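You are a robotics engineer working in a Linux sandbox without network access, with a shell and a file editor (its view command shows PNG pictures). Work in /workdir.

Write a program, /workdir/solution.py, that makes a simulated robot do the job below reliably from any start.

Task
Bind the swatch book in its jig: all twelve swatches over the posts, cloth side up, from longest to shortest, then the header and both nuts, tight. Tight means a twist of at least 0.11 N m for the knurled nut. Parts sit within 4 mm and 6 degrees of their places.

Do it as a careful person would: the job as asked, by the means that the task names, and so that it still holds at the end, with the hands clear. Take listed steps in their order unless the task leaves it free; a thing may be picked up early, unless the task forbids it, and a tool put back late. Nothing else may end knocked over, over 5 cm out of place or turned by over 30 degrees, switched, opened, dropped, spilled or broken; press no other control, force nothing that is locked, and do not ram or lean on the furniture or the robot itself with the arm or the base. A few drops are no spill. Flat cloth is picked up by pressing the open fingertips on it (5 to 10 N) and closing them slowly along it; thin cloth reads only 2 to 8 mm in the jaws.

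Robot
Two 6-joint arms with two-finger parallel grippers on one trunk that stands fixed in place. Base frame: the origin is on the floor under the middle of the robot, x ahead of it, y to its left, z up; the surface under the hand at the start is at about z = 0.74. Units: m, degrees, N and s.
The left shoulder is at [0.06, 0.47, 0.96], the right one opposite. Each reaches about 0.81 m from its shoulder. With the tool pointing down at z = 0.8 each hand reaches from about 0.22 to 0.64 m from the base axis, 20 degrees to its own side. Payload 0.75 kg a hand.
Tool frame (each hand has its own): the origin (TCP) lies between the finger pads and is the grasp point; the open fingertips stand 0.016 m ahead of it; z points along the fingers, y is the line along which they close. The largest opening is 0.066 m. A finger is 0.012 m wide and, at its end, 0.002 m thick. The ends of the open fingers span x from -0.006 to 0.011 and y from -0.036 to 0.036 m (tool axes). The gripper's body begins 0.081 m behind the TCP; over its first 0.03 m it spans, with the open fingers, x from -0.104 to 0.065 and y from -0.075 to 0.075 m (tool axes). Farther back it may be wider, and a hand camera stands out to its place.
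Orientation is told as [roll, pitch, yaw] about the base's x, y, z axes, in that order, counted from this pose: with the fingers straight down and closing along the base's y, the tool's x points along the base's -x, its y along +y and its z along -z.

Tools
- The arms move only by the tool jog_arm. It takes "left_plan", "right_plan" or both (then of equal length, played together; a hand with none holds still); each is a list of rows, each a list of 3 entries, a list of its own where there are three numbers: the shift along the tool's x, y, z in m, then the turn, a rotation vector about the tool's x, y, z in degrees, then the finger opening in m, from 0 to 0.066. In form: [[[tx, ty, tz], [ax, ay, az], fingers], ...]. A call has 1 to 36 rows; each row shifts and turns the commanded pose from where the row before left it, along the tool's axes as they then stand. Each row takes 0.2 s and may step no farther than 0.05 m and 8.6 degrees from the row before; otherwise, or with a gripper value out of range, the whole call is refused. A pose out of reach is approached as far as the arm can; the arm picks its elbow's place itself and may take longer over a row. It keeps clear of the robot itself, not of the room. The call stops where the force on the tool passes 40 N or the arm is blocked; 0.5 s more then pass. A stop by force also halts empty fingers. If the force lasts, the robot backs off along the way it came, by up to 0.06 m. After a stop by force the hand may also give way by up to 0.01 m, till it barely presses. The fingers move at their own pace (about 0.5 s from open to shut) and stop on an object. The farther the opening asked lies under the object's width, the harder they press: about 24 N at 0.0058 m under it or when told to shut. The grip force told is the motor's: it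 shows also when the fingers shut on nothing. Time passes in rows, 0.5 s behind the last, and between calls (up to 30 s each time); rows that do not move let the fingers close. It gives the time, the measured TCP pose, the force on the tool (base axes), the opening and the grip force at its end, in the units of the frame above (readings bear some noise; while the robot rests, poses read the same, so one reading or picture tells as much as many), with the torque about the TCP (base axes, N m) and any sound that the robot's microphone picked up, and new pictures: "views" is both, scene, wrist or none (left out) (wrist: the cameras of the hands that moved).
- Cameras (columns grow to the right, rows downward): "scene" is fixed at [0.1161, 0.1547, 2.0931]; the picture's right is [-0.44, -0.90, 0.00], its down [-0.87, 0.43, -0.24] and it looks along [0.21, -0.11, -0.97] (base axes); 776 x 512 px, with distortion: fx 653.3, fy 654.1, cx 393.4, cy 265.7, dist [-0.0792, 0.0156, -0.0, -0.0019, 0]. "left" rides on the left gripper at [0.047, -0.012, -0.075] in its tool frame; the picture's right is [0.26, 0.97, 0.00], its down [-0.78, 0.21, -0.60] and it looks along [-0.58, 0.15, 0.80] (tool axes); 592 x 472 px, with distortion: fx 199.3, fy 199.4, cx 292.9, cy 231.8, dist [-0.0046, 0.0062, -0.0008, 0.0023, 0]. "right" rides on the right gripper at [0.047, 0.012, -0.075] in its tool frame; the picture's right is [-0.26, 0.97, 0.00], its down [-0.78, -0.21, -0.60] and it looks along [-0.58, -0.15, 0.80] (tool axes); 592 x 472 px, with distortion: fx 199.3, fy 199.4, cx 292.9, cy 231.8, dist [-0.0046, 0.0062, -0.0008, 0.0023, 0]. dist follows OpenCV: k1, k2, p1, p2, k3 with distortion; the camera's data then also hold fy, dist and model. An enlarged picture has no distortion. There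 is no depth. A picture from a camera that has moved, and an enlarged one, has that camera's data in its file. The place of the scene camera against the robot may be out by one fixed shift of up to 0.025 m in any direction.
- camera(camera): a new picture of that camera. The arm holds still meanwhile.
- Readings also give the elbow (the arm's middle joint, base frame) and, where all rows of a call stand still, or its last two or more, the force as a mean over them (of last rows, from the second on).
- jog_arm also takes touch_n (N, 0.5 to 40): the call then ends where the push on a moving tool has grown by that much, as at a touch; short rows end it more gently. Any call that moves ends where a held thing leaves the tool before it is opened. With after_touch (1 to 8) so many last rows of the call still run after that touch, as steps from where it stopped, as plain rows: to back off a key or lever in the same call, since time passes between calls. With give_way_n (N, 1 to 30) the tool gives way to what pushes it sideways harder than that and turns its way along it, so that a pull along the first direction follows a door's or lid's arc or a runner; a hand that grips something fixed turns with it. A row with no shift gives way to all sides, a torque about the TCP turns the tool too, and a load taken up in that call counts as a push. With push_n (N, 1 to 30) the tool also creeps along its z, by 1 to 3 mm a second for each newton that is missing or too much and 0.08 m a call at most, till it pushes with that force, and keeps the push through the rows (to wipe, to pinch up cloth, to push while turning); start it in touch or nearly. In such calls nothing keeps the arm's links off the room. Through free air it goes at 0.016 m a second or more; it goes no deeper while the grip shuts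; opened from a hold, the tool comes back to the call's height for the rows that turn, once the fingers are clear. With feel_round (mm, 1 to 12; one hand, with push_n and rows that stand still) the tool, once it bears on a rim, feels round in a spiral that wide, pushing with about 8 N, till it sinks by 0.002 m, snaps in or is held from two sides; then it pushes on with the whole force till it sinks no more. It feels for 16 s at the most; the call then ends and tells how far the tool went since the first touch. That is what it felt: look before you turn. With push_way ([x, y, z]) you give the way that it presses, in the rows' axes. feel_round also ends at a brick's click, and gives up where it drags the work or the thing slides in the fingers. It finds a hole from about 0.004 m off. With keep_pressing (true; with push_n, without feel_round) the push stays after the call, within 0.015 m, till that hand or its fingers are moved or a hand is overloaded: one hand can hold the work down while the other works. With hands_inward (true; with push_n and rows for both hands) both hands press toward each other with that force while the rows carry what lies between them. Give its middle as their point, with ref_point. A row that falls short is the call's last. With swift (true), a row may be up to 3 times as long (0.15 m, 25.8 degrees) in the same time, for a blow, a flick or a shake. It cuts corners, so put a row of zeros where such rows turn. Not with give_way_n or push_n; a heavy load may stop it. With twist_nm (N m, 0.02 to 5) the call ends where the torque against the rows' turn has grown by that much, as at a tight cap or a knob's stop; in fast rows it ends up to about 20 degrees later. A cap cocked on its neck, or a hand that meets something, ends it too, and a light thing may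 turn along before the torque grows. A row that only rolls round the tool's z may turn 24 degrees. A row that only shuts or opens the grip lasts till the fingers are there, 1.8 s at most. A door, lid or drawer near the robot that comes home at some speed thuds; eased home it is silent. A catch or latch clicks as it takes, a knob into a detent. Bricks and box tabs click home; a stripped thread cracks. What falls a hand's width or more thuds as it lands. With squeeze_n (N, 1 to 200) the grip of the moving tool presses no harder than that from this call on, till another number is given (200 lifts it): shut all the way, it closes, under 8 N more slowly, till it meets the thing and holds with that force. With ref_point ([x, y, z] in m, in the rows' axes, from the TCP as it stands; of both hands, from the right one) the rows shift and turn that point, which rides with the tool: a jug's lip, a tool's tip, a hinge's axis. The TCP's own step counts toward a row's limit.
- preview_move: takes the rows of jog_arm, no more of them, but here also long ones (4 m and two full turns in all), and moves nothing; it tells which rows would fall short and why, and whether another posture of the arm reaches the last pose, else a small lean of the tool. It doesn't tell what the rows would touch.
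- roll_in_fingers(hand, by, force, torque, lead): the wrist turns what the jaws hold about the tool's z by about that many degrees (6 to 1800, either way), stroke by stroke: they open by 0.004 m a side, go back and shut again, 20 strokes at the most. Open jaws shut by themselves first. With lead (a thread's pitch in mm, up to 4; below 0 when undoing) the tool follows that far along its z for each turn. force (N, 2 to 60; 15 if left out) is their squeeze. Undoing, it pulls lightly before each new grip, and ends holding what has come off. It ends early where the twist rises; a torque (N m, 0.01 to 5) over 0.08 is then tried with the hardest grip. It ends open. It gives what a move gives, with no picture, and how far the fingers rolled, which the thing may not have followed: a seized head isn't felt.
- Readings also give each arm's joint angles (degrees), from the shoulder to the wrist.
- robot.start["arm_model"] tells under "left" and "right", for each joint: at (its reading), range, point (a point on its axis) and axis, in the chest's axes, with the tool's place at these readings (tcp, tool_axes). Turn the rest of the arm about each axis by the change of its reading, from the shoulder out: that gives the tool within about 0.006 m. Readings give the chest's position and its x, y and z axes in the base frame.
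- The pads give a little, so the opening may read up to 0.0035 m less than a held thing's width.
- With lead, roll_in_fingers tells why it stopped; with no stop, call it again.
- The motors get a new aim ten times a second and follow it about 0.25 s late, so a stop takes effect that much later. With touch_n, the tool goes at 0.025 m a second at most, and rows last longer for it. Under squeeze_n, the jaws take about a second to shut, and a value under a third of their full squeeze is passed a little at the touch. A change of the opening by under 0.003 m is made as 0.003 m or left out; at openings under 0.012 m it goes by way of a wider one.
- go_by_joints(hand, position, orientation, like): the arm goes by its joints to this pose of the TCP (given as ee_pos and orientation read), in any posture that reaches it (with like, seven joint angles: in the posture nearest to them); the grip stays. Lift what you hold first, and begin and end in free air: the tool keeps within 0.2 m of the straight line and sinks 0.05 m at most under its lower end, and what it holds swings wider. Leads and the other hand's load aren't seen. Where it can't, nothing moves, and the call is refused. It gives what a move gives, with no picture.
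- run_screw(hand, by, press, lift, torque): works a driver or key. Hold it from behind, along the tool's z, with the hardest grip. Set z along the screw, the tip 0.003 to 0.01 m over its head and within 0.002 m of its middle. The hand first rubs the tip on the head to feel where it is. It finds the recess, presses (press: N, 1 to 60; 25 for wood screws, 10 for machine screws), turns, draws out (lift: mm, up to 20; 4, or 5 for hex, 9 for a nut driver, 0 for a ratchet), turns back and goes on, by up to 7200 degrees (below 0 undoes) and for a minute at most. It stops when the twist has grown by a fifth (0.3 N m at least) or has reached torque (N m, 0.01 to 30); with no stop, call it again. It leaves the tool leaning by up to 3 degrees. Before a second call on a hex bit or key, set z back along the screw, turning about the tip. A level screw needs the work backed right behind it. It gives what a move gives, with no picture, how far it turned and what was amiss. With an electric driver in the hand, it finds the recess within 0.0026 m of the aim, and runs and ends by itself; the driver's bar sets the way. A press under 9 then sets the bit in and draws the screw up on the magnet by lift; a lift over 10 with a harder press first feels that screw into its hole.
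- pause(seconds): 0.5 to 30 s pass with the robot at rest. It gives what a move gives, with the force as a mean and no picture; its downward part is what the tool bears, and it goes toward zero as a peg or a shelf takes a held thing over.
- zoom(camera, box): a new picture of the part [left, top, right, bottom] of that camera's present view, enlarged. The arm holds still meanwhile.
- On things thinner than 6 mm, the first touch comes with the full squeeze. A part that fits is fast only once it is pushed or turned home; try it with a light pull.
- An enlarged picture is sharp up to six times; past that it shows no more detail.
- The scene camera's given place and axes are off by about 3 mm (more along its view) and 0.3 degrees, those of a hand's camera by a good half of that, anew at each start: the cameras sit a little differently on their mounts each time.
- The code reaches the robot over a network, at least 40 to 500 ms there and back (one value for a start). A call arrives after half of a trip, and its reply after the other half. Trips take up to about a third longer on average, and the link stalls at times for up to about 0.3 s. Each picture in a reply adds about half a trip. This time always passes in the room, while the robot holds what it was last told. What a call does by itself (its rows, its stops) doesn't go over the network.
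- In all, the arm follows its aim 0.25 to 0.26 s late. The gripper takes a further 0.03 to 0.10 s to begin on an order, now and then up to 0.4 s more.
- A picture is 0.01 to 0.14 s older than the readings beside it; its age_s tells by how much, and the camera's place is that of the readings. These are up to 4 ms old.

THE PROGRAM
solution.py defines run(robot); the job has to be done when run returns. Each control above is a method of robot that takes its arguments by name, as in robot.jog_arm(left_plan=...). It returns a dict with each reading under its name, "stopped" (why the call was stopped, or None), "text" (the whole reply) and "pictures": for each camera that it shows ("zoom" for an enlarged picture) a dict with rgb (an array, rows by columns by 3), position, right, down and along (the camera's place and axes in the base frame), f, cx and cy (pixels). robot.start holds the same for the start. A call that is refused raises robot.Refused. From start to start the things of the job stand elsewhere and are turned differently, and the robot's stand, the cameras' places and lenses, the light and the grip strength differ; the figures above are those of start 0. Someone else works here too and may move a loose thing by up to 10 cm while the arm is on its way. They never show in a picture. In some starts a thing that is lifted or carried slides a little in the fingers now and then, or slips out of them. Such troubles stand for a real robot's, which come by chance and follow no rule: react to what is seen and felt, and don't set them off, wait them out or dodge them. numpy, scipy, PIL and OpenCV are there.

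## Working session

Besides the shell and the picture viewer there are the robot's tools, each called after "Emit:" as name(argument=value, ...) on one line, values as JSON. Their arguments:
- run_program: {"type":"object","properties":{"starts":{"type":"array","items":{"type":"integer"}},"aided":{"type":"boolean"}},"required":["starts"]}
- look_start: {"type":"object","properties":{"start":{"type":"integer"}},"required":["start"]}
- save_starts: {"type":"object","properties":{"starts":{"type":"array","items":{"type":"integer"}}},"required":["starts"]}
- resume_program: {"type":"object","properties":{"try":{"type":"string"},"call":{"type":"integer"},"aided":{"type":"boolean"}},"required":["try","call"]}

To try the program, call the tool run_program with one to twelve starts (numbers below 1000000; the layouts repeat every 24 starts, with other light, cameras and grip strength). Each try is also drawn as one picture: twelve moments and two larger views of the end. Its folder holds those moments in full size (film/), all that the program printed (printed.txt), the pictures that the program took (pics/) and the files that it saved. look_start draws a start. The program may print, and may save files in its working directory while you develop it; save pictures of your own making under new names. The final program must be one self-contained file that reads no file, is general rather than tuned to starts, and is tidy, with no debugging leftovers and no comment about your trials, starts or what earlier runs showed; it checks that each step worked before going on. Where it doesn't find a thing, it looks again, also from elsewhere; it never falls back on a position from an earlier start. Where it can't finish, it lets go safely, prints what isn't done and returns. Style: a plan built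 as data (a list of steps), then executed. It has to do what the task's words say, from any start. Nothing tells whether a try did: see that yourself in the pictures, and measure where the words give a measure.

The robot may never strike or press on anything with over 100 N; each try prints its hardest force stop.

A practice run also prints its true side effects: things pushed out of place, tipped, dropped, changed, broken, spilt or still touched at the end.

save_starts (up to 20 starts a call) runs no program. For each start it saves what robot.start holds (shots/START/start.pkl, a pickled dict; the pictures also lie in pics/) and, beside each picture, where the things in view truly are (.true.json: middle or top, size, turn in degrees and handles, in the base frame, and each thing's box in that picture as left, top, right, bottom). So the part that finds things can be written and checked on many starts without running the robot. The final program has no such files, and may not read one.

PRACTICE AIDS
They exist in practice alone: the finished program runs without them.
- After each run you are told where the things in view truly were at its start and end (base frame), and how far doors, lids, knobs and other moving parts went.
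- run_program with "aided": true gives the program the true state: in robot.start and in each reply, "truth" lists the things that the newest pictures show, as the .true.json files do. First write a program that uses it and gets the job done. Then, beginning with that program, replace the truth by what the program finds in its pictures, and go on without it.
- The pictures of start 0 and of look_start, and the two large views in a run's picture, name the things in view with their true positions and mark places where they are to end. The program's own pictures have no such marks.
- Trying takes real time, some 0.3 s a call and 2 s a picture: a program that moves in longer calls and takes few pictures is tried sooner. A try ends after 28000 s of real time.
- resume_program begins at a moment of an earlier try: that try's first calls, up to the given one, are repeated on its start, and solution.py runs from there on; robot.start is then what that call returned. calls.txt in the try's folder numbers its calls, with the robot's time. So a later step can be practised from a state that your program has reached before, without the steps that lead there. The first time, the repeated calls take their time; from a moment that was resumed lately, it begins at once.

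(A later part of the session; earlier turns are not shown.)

View /workdir/runs/046_start309/film.png

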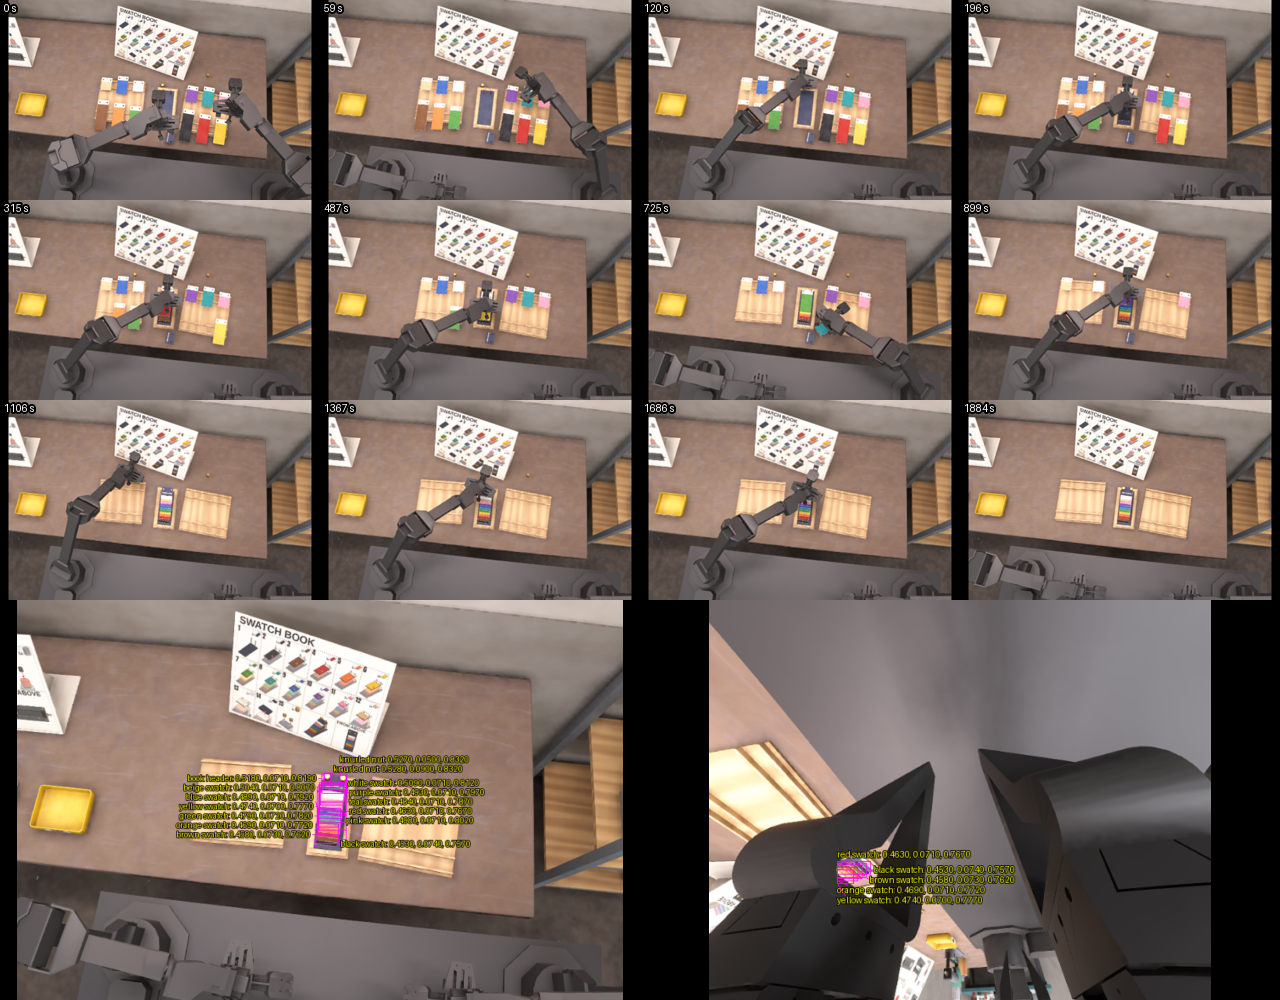

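Emit:
run_program(starts=[312,313,314,315,316,317,318,319,320,321,322,323])

```text
start 312: the program ran to its end; ended at 1573 s after 922 calls; force stops 0; side effects: none; picture: runs/047_start312/film.png
truly, at the start (base frame, m): black swatch middle [0.356, -0.136, 0.756], turned -88.0 degrees; brown swatch middle [0.369, 0.341, 0.756], turned -85.0 degrees; red swatch middle [0.359, -0.224, 0.756], turned -88.0 degrees; orange swatch middle [0.376, 0.254, 0.756], turned -85.0 degrees; yellow swatch middle [0.361, -0.312, 0.756], turned -88.0 degrees; green swatch middle [0.384, 0.166, 0.756], turned -85.0 degrees; teal swatch middle [0.534, -0.218, 0.756], turned -88.0 degrees; blue swatch middle [0.551, 0.269, 0.756], turned -85.0 degrees; purple swatch middle [0.531, -0.13, 0.756], turned -88.0 degrees; pink swatch middle [0.536, -0.306, 0.756], turned -88.0 degrees; beige swatch middle [0.543, 0.357, 0.756], turned -85.0 degrees; white swatch middle [0.558, 0.181, 0.756], turned -85.0 degrees; book header middle [0.63, -0.1, 0.745], turned -55.0 degrees; knurled nut middle [0.633, 0.243, 0.748], turned -73.0 degrees; knurled nut middle [0.617, 0.023, 0.748], turned 77.0 degrees; ribbed board middle [0.446, -0.221, 0.747], turned -88.0 degrees
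truly, at the end (base frame, m): black swatch middle [0.454, 0.02, 0.757], turned -90.0 degrees; brown swatch middle [0.459, 0.02, 0.762], turned -91.0 degrees; red swatch middle [0.465, 0.018, 0.767], turned -89.0 degrees; orange swatch middle [0.47, 0.023, 0.772], turned -93.0 degrees; yellow swatch middle [0.475, 0.023, 0.777], turned -93.0 degrees; green swatch middle [0.48, 0.021, 0.782], turned -92.0 degrees; teal swatch middle [0.485, 0.022, 0.787], turned -93.0 degrees; blue swatch middle [0.49, 0.022, 0.792], turned -93.0 degrees; purple swatch middle [0.495, 0.02, 0.797], turned -90.0 degrees; pink swatch middle [0.5, 0.021, 0.802], turned -92.0 degrees; beige swatch middle [0.505, 0.021, 0.807], turned -92.0 degrees; white swatch middle [0.51, 0.021, 0.812], turned -92.0 degrees; book header middle [0.52, 0.021, 0.819], turned -93.0 degrees; knurled nut middle [0.529, 0.039, 0.832], turned -56.0 degrees; knurled nut middle [0.528, -0.001, 0.832], turned 73.0 degrees
The book is bound.

start 313: the program ran to its end; ended at 1486 s after 916 calls; force stops 0; side effects: none; picture: runs/047_start313/film.png
truly, at the start (base frame, m): black swatch middle [0.346, -0.02, 0.756], turned -90.0 degrees; brown swatch middle [0.363, 0.43, 0.756], turned -101.0 degrees; red swatch middle [0.347, -0.108, 0.756], turned -90.0 degrees; orange swatch middle [0.346, 0.343, 0.756], turned -101.0 degrees; yellow swatch middle [0.348, -0.196, 0.756], turned -90.0 degrees; green swatch middle [0.329, 0.257, 0.756], turned -101.0 degrees; teal swatch middle [0.522, -0.107, 0.756], turned -90.0 degrees; blue swatch middle [0.518, 0.31, 0.756], turned -101.0 degrees; purple swatch middle [0.521, -0.019, 0.756], turned -90.0 degrees; pink swatch middle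 [0.523, -0.195, 0.756], turned -90.0 degrees; beige swatch middle [0.535, 0.396, 0.756], turned -101.0 degrees; white swatch middle [0.501, 0.224, 0.756], turned -101.0 degrees; book header middle [0.242, 0.123, 0.745], turned -149.0 degrees; knurled nut middle [0.298, 0.056, 0.748], turned 30.0 degrees; knurled nut middle [0.623, 0.374, 0.748], turned -79.0 degrees; ribbed board middle [0.435, -0.107, 0.747], turned -90.0 degrees
truly, at the end (base frame, m): black swatch middle [0.404, 0.122, 0.757], turned -92.0 degrees; brown swatch middle [0.409, 0.122, 0.762], turned -92.0 degrees; red swatch middle [0.414, 0.122, 0.767], turned -92.0 degrees; orange swatch middle [0.419, 0.121, 0.772], turned -92.0 degrees; yellow swatch middle [0.425, 0.121, 0.777], turned -92.0 degrees; green swatch middle [0.429, 0.121, 0.782], turned -92.0 degrees; teal swatch middle [0.435, 0.12, 0.787], turned -92.0 degrees; blue swatch middle [0.44, 0.12, 0.792], turned -92.0 degrees; purple swatch middle [0.445, 0.121, 0.797], turned -92.0 degrees; pink swatch middle [0.45, 0.12, 0.802], turned -92.0 degrees; beige swatch middle [0.454, 0.12, 0.807], turned -92.0 degrees; white swatch middle [0.459, 0.12, 0.812], turned -92.0 degrees; book header middle [0.469, 0.12, 0.819], turned -91.0 degrees; knurled nut middle [0.478, 0.099, 0.832], turned 97.0 degrees; knurled nut middle [0.479, 0.139, 0.832], turned -91.0 degrees; swatch book back middle [0.403, 0.12, 0.791], turned -91.0 degrees
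The book is bound.

start 314: the program ran to its end; ended at 1773 s after 900 calls; force stops 0; side effects: none; picture: runs/047_start314/film.png
truly, at the start (base frame, m): black swatch middle [0.35, -0.115, 0.756], turned -92.0 degrees; brown swatch middle [0.363, 0.346, 0.756], turned -84.0 degrees; red swatch middle [0.347, -0.203, 0.756], turned -92.0 degrees; orange swatch middle [0.373, 0.258, 0.756], turned -84.0 degrees; yellow swatch middle [0.343, -0.291, 0.756], turned -92.0 degrees; green swatch middle [0.382, 0.171, 0.756], turned -84.0 degrees; teal swatch middle [0.522, -0.21, 0.756], turned -92.0 degrees; blue swatch middle [0.546, 0.278, 0.756], turned -84.0 degrees; purple swatch middle [0.525, -0.122, 0.756], turned -92.0 degrees; pink swatch middle [0.518, -0.298, 0.756], turned -92.0 degrees; beige swatch middle [0.537, 0.366, 0.756], turned -84.0 degrees; white swatch middle [0.556, 0.191, 0.756], turned -84.0 degrees; book header middle [0.314, 0.065, 0.745], turned -88.0 degrees; knurled nut middle [0.639, -0.029, 0.748], turned 80.0 degrees; knurled nut middle [0.645, 0.076, 0.748], turned 55.0 degrees; swatch book back middle [0.452, 0.02, 0.791], turned -90.0 degrees
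truly, at the end (base frame, m): black swatch middle [0.455, 0.022, 0.757], turned -92.0 degrees; brown swatch middle [0.46, 0.022, 0.762], turned -92.0 degrees; red swatch middle [0.464, 0.022, 0.767], turned -92.0 degrees; orange swatch middle [0.47, 0.02, 0.772], turned -91.0 degrees; yellow swatch middle [0.474, 0.021, 0.777], turned -92.0 degrees; green swatch middle [0.479, 0.021, 0.782], turned -92.0 degrees; teal swatch middle [0.484, 0.019, 0.787], turned -90.0 degrees; blue swatch middle [0.489, 0.021, 0.792], turned -91.0 degrees; purple swatch middle [0.495, 0.02, 0.797], turned -91.0 degrees; pink swatch middle [0.499, 0.02, 0.802], turned -91.0 degrees; beige swatch middle [0.504, 0.02, 0.807], turned -91.0 degrees; white swatch middle [0.51, 0.021, 0.812], turned -92.0 degrees; book header middle [0.519, 0.02, 0.819], turned -92.0 degrees; knurled nut middle [0.528, -0.001, 0.832], turned 129.0 degrees; knurled nut middle [0.529, 0.039, 0.832], turned 67.0 degrees
The book is bound.

start 315: the program ran to its end; ended at 1738 s after 967 calls; force stops 0; side effects: none; picture: runs/047_start315/film.png
truly, at the start (base frame, m): black swatch middle [0.361, -0.117, 0.756], turned -69.0 degrees; brown swatch middle [0.38, 0.373, 0.756], turned -92.0 degrees; red swatch middle [0.392, -0.199, 0.756], turned -69.0 degrees; orange swatch middle [0.378, 0.285, 0.756], turned -92.0 degrees; yellow swatch middle [0.423, -0.281, 0.756], turned -69.0 degrees; green swatch middle [0.375, 0.197, 0.756], turned -92.0 degrees; teal swatch middle [0.556, -0.138, 0.756], turned -69.0 degrees; blue swatch middle [0.553, 0.28, 0.756], turned -92.0 degrees; purple swatch middle [0.525, -0.055, 0.756], turned -69.0 degrees; pink swatch middle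 [0.587, -0.22, 0.756], turned -69.0 degrees; beige swatch middle [0.555, 0.368, 0.756], turned -92.0 degrees; white swatch middle [0.55, 0.192, 0.756], turned -92.0 degrees; book header middle [0.292, 0.124, 0.745], turned -144.0 degrees; knurled nut middle [0.664, -0.113, 0.748], turned -67.0 degrees; knurled nut middle [0.614, 0.091, 0.748], turned -72.0 degrees; ribbed board middle [0.465, 0.282, 0.747], turned -92.0 degrees
truly, at the end (base frame, m): black swatch middle [0.454, 0.07, 0.757], turned -91.0 degrees; brown swatch middle [0.459, 0.071, 0.762], turned -91.0 degrees; red swatch middle [0.464, 0.07, 0.767], turned -91.0 degrees; orange swatch middle [0.469, 0.07, 0.772], turned -91.0 degrees; yellow swatch middle [0.474, 0.07, 0.777], turned -91.0 degrees; green swatch middle [0.48, 0.069, 0.782], turned -91.0 degrees; teal swatch middle [0.485, 0.07, 0.787], turned -91.0 degrees; blue swatch middle [0.49, 0.069, 0.792], turned -91.0 degrees; purple swatch middle [0.494, 0.069, 0.797], turned -91.0 degrees; pink swatch middle [0.5, 0.069, 0.802], turned -91.0 degrees; beige swatch middle [0.504, 0.069, 0.807], turned -91.0 degrees; white swatch middle [0.509, 0.069, 0.812], turned -91.0 degrees; book header middle [0.519, 0.069, 0.819], turned -91.0 degrees; knurled nut middle [0.528, 0.049, 0.832], turned -51.0 degrees; knurled nut middle [0.529, 0.089, 0.832], turned -14.0 degrees
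The book is bound.

start 316: the program ran to its end; ended at 1358 s after 909 calls; force stops 0; side effects: none; picture: runs/047_start316/film.png
truly, at the start (base frame, m): black swatch middle [0.334, -0.014, 0.756], turned -83.0 degrees; brown swatch middle [0.333, 0.451, 0.756], turned -87.0 degrees; red swatch middle [0.346, -0.101, 0.756], turned -83.0 degrees; orange swatch middle [0.337, 0.363, 0.756], turned -87.0 degrees; yellow swatch middle [0.357, -0.188, 0.756], turned -83.0 degrees; green swatch middle [0.342, 0.275, 0.756], turned -87.0 degrees; teal swatch middle [0.519, -0.078, 0.756], turned -83.0 degrees; blue swatch middle [0.512, 0.372, 0.756], turned -87.0 degrees; purple swatch middle [0.508, 0.009, 0.756], turned -83.0 degrees; pink swatch middle [0.531, -0.166, 0.756], turned -83.0 degrees; beige swatch middle [0.508, 0.46, 0.756], turned -87.0 degrees; white swatch middle [0.517, 0.284, 0.756], turned -87.0 degrees; book header middle [0.241, 0.098, 0.745], turned -47.0 degrees; knurled nut middle [0.607, -0.039, 0.748], turned -112.0 degrees; knurled nut middle [0.56, 0.098, 0.748], turned -177.0 degrees; swatch book back middle [0.402, 0.12, 0.791], turned -90.0 degrees
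truly, at the end (base frame, m): black swatch middle [0.405, 0.121, 0.757], turned -91.0 degrees; brown swatch middle [0.409, 0.122, 0.762], turned -92.0 degrees; red swatch middle [0.414, 0.121, 0.767], turned -91.0 degrees; orange swatch middle [0.419, 0.121, 0.772], turned -91.0 degrees; yellow swatch middle [0.424, 0.12, 0.777], turned -91.0 degrees; green swatch middle [0.429, 0.12, 0.782], turned -92.0 degrees; teal swatch middle [0.434, 0.119, 0.787], turned -90.0 degrees; blue swatch middle [0.439, 0.119, 0.792], turned -90.0 degrees; purple swatch middle [0.445, 0.12, 0.797], turned -91.0 degrees; pink swatch middle [0.449, 0.12, 0.802], turned -91.0 degrees; beige swatch middle [0.454, 0.12, 0.807], turned -92.0 degrees; white swatch middle [0.459, 0.119, 0.812], turned -92.0 degrees; book header middle [0.469, 0.12, 0.819], turned -93.0 degrees; knurled nut middle [0.478, 0.099, 0.832], turned 53.0 degrees; knurled nut middle [0.478, 0.139, 0.832], turned 154.0 degrees; swatch book back middle [0.402, 0.12, 0.791], turned -91.0 degrees
The book is bound.

start 317: the program ran to its end; ended at 1630 s after 920 calls; force stops 0; side effects: none; picture: runs/047_start317/film.png
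truly, at the start (base frame, m): black swatch middle [0.395, -0.122, 0.756], turned -93.0 degrees; brown swatch middle [0.35, 0.339, 0.756], turned -76.0 degrees; red swatch middle [0.391, -0.21, 0.756], turned -93.0 degrees; orange swatch middle [0.371, 0.253, 0.756], turned -76.0 degrees; yellow swatch middle [0.387, -0.298, 0.756], turned -93.0 degrees; green swatch middle [0.391, 0.168, 0.756], turned -76.0 degrees; teal swatch middle [0.566, -0.218, 0.756], turned -93.0 degrees; blue swatch middle [0.54, 0.295, 0.756], turned -76.0 degrees; purple swatch middle [0.57, -0.13, 0.756], turned -93.0 degrees; pink swatch middle [0.562, -0.306, 0.756], turned -93.0 degrees; beige swatch middle [0.52, 0.38, 0.756], turned -76.0 degrees; white swatch middle [0.561, 0.209, 0.756], turned -76.0 degrees; book header middle [0.309, 0.069, 0.745], turned 103.0 degrees; knurled nut middle [0.647, -0.117, 0.748], turned -154.0 degrees; knurled nut middle [0.627, 0.12, 0.748], turned 97.0 degrees; swatch book back middle [0.452, 0.02, 0.791], turned -90.0 degrees
truly, at the end (base frame, m): black swatch middle [0.454, 0.019, 0.757], turned -90.0 degrees; brown swatch middle [0.459, 0.019, 0.762], turned -90.0 degrees; red swatch middle [0.464, 0.022, 0.767], turned -92.0 degrees; orange swatch middle [0.469, 0.022, 0.772], turned -92.0 degrees; yellow swatch middle [0.474, 0.022, 0.777], turned -92.0 degrees; green swatch middle [0.479, 0.022, 0.782], turned -93.0 degrees; teal swatch middle [0.484, 0.019, 0.787], turned -91.0 degrees; blue swatch middle [0.489, 0.02, 0.792], turned -91.0 degrees; purple swatch middle [0.494, 0.02, 0.797], turned -91.0 degrees; pink swatch middle [0.499, 0.02, 0.802], turned -91.0 degrees; beige swatch middle [0.504, 0.019, 0.807], turned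 -91.0 degrees; white swatch middle [0.509, 0.02, 0.812], turned -91.0 degrees; book header middle [0.519, 0.02, 0.819], turned -91.0 degrees; knurled nut middle [0.528, 0.0, 0.832], turned -111.0 degrees; knurled nut middle [0.529, 0.04, 0.832], turned 127.0 degrees
The book is bound.

start 318: the program ran to its end; ended at 1793 s after 1078 calls; force stops 0; side effects: none; picture: runs/047_start318/film.png
truly, at the start (base frame, m): black swatch middle [0.372, -0.071, 0.756], turned -100.0 degrees; brown swatch middle [0.365, 0.39, 0.756], turned -75.0 degrees; red swatch middle [0.357, -0.158, 0.756], turned -100.0 degrees; orange swatch middle [0.388, 0.305, 0.756], turned -75.0 degrees; yellow swatch middle [0.341, -0.244, 0.756], turned -100.0 degrees; green swatch middle [0.411, 0.22, 0.756], turned -75.0 degrees; teal swatch middle [0.529, -0.188, 0.756], turned -100.0 degrees; blue swatch middle [0.557, 0.35, 0.756], turned -75.0 degrees; purple swatch middle [0.544, -0.102, 0.756], turned -100.0 degrees; pink swatch middle [0.513, -0.275, 0.756], turned -100.0 degrees; beige swatch middle [0.534, 0.435, 0.756], turned -75.0 degrees; white swatch middle [0.58, 0.265, 0.756], turned -75.0 degrees; book header middle [0.303, 0.038, 0.745], turned 132.0 degrees; knurled nut middle [0.574, 0.019, 0.748], turned -156.0 degrees; knurled nut middle [0.613, 0.037, 0.748], turned 49.0 degrees; swatch book back middle [0.452, 0.07, 0.791], turned -90.0 degrees
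truly, at the end (base frame, m): black swatch middle [0.453, 0.071, 0.757], turned -92.0 degrees; brown swatch middle [0.459, 0.073, 0.762], turned -92.0 degrees; red swatch middle [0.463, 0.071, 0.767], turned -91.0 degrees; orange swatch middle [0.468, 0.071, 0.772], turned -91.0 degrees; yellow swatch middle [0.473, 0.071, 0.777], turned -91.0 degrees; green swatch middle [0.479, 0.071, 0.782], turned -91.0 degrees; teal swatch middle [0.483, 0.07, 0.787], turned -91.0 degrees; blue swatch middle [0.488, 0.071, 0.792], turned -91.0 degrees; purple swatch middle [0.493, 0.07, 0.797], turned -91.0 degrees; pink swatch middle [0.498, 0.07, 0.802], turned -91.0 degrees; beige swatch middle [0.503, 0.071, 0.807], turned -91.0 degrees; white swatch middle [0.508, 0.071, 0.812], turned -92.0 degrees; book header middle [0.518, 0.071, 0.819], turned -91.0 degrees; knurled nut middle [0.527, 0.05, 0.832], turned -162.0 degrees; knurled nut middle [0.528, 0.09, 0.832], turned 46.0 degrees
Trouble with the step 'screw the left nut down': the left nut is not where it was
Trouble with the step 'screw the right nut down': a pose is out of reach
Trouble with the step 'screw the right nut down': a pose is out of reach
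Trouble with the step 'screw the right nut down': a pose is out of reach
Trouble with the step 'screw the right nut down': a pose is out of reach
The book is bound.

start 319: the program ran to its end; ended at 1383 s after 870 calls; force stops 0; side effects: none; picture: runs/047_start319/film.png
truly, at the start (base frame, m): black swatch middle [0.373, -0.095, 0.756], turned -102.0 degrees; brown swatch middle [0.342, 0.332, 0.756], turned -84.0 degrees; red swatch middle [0.355, -0.181, 0.756], turned -102.0 degrees; orange swatch middle [0.351, 0.244, 0.756], turned -84.0 degrees; yellow swatch middle [0.336, -0.267, 0.756], turned -102.0 degrees; green swatch middle [0.36, 0.157, 0.756], turned -84.0 degrees; teal swatch middle [0.526, -0.218, 0.756], turned -102.0 degrees; blue swatch middle [0.525, 0.262, 0.756], turned -84.0 degrees; purple swatch middle [0.544, -0.132, 0.756], turned -102.0 degrees; pink swatch middle [0.507, -0.304, 0.756], turned -102.0 degrees; beige swatch middle [0.516, 0.35, 0.756], turned -84.0 degrees; white swatch middle [0.534, 0.175, 0.756], turned -84.0 degrees; book header middle [0.294, 0.011, 0.745], turned 99.0 degrees; knurled nut middle [0.669, 0.357, 0.748], turned 85.0 degrees; knurled nut middle [0.662, -0.212, 0.748], turned -111.0 degrees; swatch book back middle [0.452, 0.02, 0.791], turned -90.0 degrees
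truly, at the end (base frame, m): black swatch middle [0.454, 0.022, 0.757], turned -91.0 degrees; brown swatch middle [0.459, 0.021, 0.762], turned -91.0 degrees; red swatch middle [0.464, 0.021, 0.767], turned -91.0 degrees; orange swatch middle [0.469, 0.021, 0.772], turned -91.0 degrees; yellow swatch middle [0.474, 0.021, 0.777], turned -92.0 degrees; green swatch middle [0.478, 0.02, 0.782], turned -91.0 degrees; teal swatch middle [0.483, 0.021, 0.787], turned -92.0 degrees; blue swatch middle [0.489, 0.021, 0.792], turned -92.0 degrees; purple swatch middle [0.493, 0.021, 0.797], turned -92.0 degrees; pink swatch middle [0.499, 0.021, 0.802], turned -92.0 degrees; beige swatch middle [0.504, 0.02, 0.807], turned -92.0 degrees; white swatch middle [0.509, 0.02, 0.812], turned -91.0 degrees; book header middle [0.518, 0.02, 0.819], turned -92.0 degrees; knurled nut middle [0.528, 0.039, 0.832], turned 76.0 degrees; knurled nut middle [0.527, -0.001, 0.832], turned -74.0 degrees
The book is bound.

start 320: the program ran to its end; ended at 1295 s after 865 calls; force stops 0; side effects: none; picture: runs/047_start320/film.png
truly, at the start (base frame, m): black swatch middle [0.384, -0.176, 0.756], turned -107.0 degrees; brown swatch middle [0.396, 0.296, 0.756], turned -86.0 degrees; red swatch middle [0.359, -0.26, 0.756], turned -107.0 degrees; orange swatch middle [0.402, 0.208, 0.756], turned -86.0 degrees; yellow swatch middle [0.333, -0.344, 0.756], turned -107.0 degrees; green swatch middle [0.407, 0.12, 0.756], turned -86.0 degrees; teal swatch middle [0.526, -0.311, 0.756], turned -107.0 degrees; blue swatch middle [0.577, 0.219, 0.756], turned -86.0 degrees; purple swatch middle [0.552, -0.226, 0.756], turned -107.0 degrees; pink swatch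 middle [0.501, -0.395, 0.756], turned -107.0 degrees; beige swatch middle [0.571, 0.306, 0.756], turned -86.0 degrees; white swatch middle [0.582, 0.131, 0.756], turned -86.0 degrees; book header middle [0.292, 0.177, 0.745], turned 91.0 degrees; knurled nut middle [0.665, 0.152, 0.748], turned -171.0 degrees; knurled nut middle [0.494, 0.047, 0.748], turned -39.0 degrees; ribbed board middle [0.442, -0.285, 0.747], turned -107.0 degrees
truly, at the end (base frame, m): black swatch middle [0.453, -0.028, 0.757], turned -92.0 degrees; brown swatch middle [0.458, -0.027, 0.762], turned -92.0 degrees; red swatch middle [0.463, -0.03, 0.767], turned -90.0 degrees; orange swatch middle [0.468, -0.029, 0.772], turned -91.0 degrees; yellow swatch middle [0.473, -0.03, 0.777], turned -91.0 degrees; green swatch middle [0.478, -0.03, 0.782], turned -90.0 degrees; teal swatch middle [0.483, -0.031, 0.787], turned -91.0 degrees; blue swatch middle [0.488, -0.031, 0.792], turned -91.0 degrees; purple swatch middle [0.493, -0.031, 0.797], turned -91.0 degrees; pink swatch middle [0.498, -0.031, 0.802], turned -91.0 degrees; beige swatch middle [0.503, -0.031, 0.807], turned -91.0 degrees; white swatch middle [0.508, -0.031, 0.812], turned -91.0 degrees; book header middle [0.518, -0.031, 0.819], turned -91.0 degrees; knurled nut middle [0.528, -0.011, 0.832], turned 179.0 degrees; knurled nut middle [0.527, -0.051, 0.832], turned -73.0 degrees
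The book is bound.

start 321: the program ran to its end; ended at 1539 s after 1073 calls; force stops 0; side effects: none; picture: runs/047_start321/film.png
truly, at the start (base frame, m): black swatch middle [0.471, -0.07, 0.756], turned -78.0 degrees; brown swatch middle [0.419, 0.395, 0.756], turned -85.0 degrees; red swatch middle [0.489, -0.157, 0.756], turned -78.0 degrees; orange swatch middle [0.427, 0.308, 0.756], turned -85.0 degrees; yellow swatch middle [0.507, -0.243, 0.756], turned -78.0 degrees; green swatch middle [0.434, 0.22, 0.756], turned -85.0 degrees; teal swatch middle [0.661, -0.122, 0.756], turned -78.0 degrees; blue swatch middle [0.601, 0.322, 0.756], turned -85.0 degrees; purple swatch middle [0.643, -0.035, 0.756], turned -78.0 degrees; pink swatch middle [0.678, -0.208, 0.756], turned -78.0 degrees; beige swatch middle [0.594, 0.41, 0.756], turned -85.0 degrees; white swatch middle [0.609, 0.235, 0.756], turned -85.0 degrees; book header middle [0.343, 0.13, 0.745], turned 117.0 degrees; knurled nut middle [0.685, 0.161, 0.748], turned 55.0 degrees; knurled nut middle [0.638, 0.074, 0.748], turned -107.0 degrees; scrap tray middle [0.438, 0.795, 0.755], turned -90.0 degrees
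truly, at the end (base frame, m): black swatch middle [0.504, 0.07, 0.757], turned -90.0 degrees; brown swatch middle [0.509, 0.071, 0.762], turned -90.0 degrees; red swatch middle [0.514, 0.07, 0.767], turned -90.0 degrees; orange swatch middle [0.52, 0.07, 0.772], turned -90.0 degrees; yellow swatch middle [0.523, 0.071, 0.777], turned -90.0 degrees; green swatch middle [0.53, 0.07, 0.782], turned -90.0 degrees; teal swatch middle [0.535, 0.07, 0.787], turned -90.0 degrees; blue swatch middle [0.539, 0.071, 0.792], turned -91.0 degrees; purple swatch middle [0.544, 0.07, 0.797], turned -91.0 degrees; pink swatch middle [0.549, 0.07, 0.802], turned -90.0 degrees; beige swatch middle [0.554, 0.07, 0.807], turned -90.0 degrees; white swatch middle [0.559, 0.07, 0.812], turned -92.0 degrees; book header middle [0.569, 0.07, 0.819], turned -91.0 degrees; knurled nut middle [0.578, 0.09, 0.832], turned 67.0 degrees; knurled nut middle [0.578, 0.05, 0.832], turned -34.0 degrees
The book is bound.

start 322: the program ran to its end; ended at 1676 s after 1118 calls; force stops 0; side effects: none; picture: runs/047_start322/film.png
truly, at the start (base frame, m): black swatch middle [0.407, -0.072, 0.756], turned -80.0 degrees; brown swatch middle [0.402, 0.383, 0.756], turned -76.0 degrees; red swatch middle [0.422, -0.158, 0.756], turned -80.0 degrees; orange swatch middle [0.422, 0.297, 0.756], turned -76.0 degrees; yellow swatch middle [0.437, -0.245, 0.756], turned -80.0 degrees; green swatch middle [0.443, 0.212, 0.756], turned -76.0 degrees; teal swatch middle [0.595, -0.129, 0.756], turned -80.0 degrees; blue swatch middle [0.592, 0.338, 0.756], turned -76.0 degrees; purple swatch middle [0.58, -0.042, 0.756], turned -80.0 degrees; pink swatch middle [0.61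, -0.215, 0.756], turned -80.0 degrees; beige swatch middle [0.572, 0.424, 0.756], turned -76.0 degrees; white swatch middle [0.613, 0.253, 0.756], turned -76.0 degrees; book header middle [0.36, 0.113, 0.745], turned -110.0 degrees; knurled nut middle [0.625, 0.085, 0.748], turned 139.0 degrees; knurled nut middle [0.724, -0.189, 0.748], turned -106.0 degrees; swatch book back middle [0.502, 0.07, 0.791], turned -90.0 degrees
truly, at the end (base frame, m): black swatch middle [0.504, 0.072, 0.757], turned -91.0 degrees; brown swatch middle [0.508, 0.072, 0.762], turned -91.0 degrees; red swatch middle [0.514, 0.072, 0.767], turned -91.0 degrees; orange swatch middle [0.518, 0.072, 0.772], turned -91.0 degrees; yellow swatch middle [0.524, 0.071, 0.777], turned -91.0 degrees; green swatch middle [0.529, 0.071, 0.782], turned -91.0 degrees; teal swatch middle [0.533, 0.072, 0.787], turned -91.0 degrees; blue swatch middle [0.538, 0.071, 0.792], turned -91.0 degrees; purple swatch middle [0.544, 0.071, 0.797], turned -91.0 degrees; pink swatch middle [0.548, 0.07, 0.802], turned -91.0 degrees; beige swatch middle [0.553, 0.07, 0.807], turned -91.0 degrees; white swatch middle [0.558, 0.071, 0.812], turned -91.0 degrees; book header middle [0.568, 0.071, 0.819], turned -92.0 degrees; knurled nut middle [0.577, 0.09, 0.832], turned 96.0 degrees; knurled nut middle [0.577, 0.05, 0.832], turned 34.0 degrees
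Trouble with the step 'put swatch 9 over the posts': swatch 9 sits too far askew in the fingers
The book is bound.

start 323: the program ran to its end; ended at 1472 s after 932 calls; force stops 0; side effects: none; picture: runs/047_start323/film.png
truly, at the start (base frame, m): black swatch middle [0.383, -0.01, 0.756], turned -106.0 degrees; brown swatch middle [0.352, 0.437, 0.756], turned -82.0 degrees; red swatch middle [0.36, -0.095, 0.756], turned -106.0 degrees; orange swatch middle [0.365, 0.35, 0.756], turned -82.0 degrees; yellow swatch middle [0.336, -0.18, 0.756], turned -106.0 degrees; green swatch middle [0.377, 0.263, 0.756], turned -82.0 degrees; teal swatch middle [0.528, -0.142, 0.756], turned -106.0 degrees; blue swatch middle [0.538, 0.375, 0.756], turned -82.0 degrees; purple swatch middle [0.552, -0.057, 0.756], turned -106.0 degrees; pink swatch middle [0.505, -0.227, 0.756], turned -106.0 degrees; beige swatch middle [0.525, 0.462, 0.756], turned -82.0 degrees; white swatch middle [0.55, 0.288, 0.756], turned -82.0 degrees; book header middle [0.291, 0.154, 0.745], turned -87.0 degrees; knurled nut middle [0.654, 0.24, 0.748], turned 106.0 degrees; knurled nut middle [0.642, -0.075, 0.748], turned 82.0 degrees; swatch book back middle [0.452, 0.12, 0.791], turned -90.0 degrees
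truly, at the end (base frame, m): black swatch middle [0.453, 0.122, 0.757], turned -91.0 degrees; brown swatch middle [0.458, 0.122, 0.762], turned -91.0 degrees; red swatch middle [0.463, 0.122, 0.767], turned -91.0 degrees; orange swatch middle [0.468, 0.121, 0.772], turned -90.0 degrees; yellow swatch middle [0.473, 0.122, 0.777], turned -91.0 degrees; green swatch middle [0.479, 0.121, 0.782], turned -91.0 degrees; teal swatch middle [0.484, 0.121, 0.787], turned -91.0 degrees; blue swatch middle [0.487, 0.121, 0.792], turned -90.0 degrees; purple swatch middle [0.492, 0.121, 0.797], turned -90.0 degrees; pink swatch middle [0.499, 0.121, 0.802], turned -90.0 degrees; beige swatch middle [0.504, 0.121, 0.807], turned -90.0 degrees; white swatch middle [0.509, 0.121, 0.812], turned -90.0 degrees; book header middle [0.517, 0.121, 0.819], turned -91.0 degrees; knurled nut middle [0.527, 0.141, 0.832], turned 110.0 degrees; knurled nut middle [0.527, 0.101, 0.832], turned -157.0 degrees
The book is bound.
```

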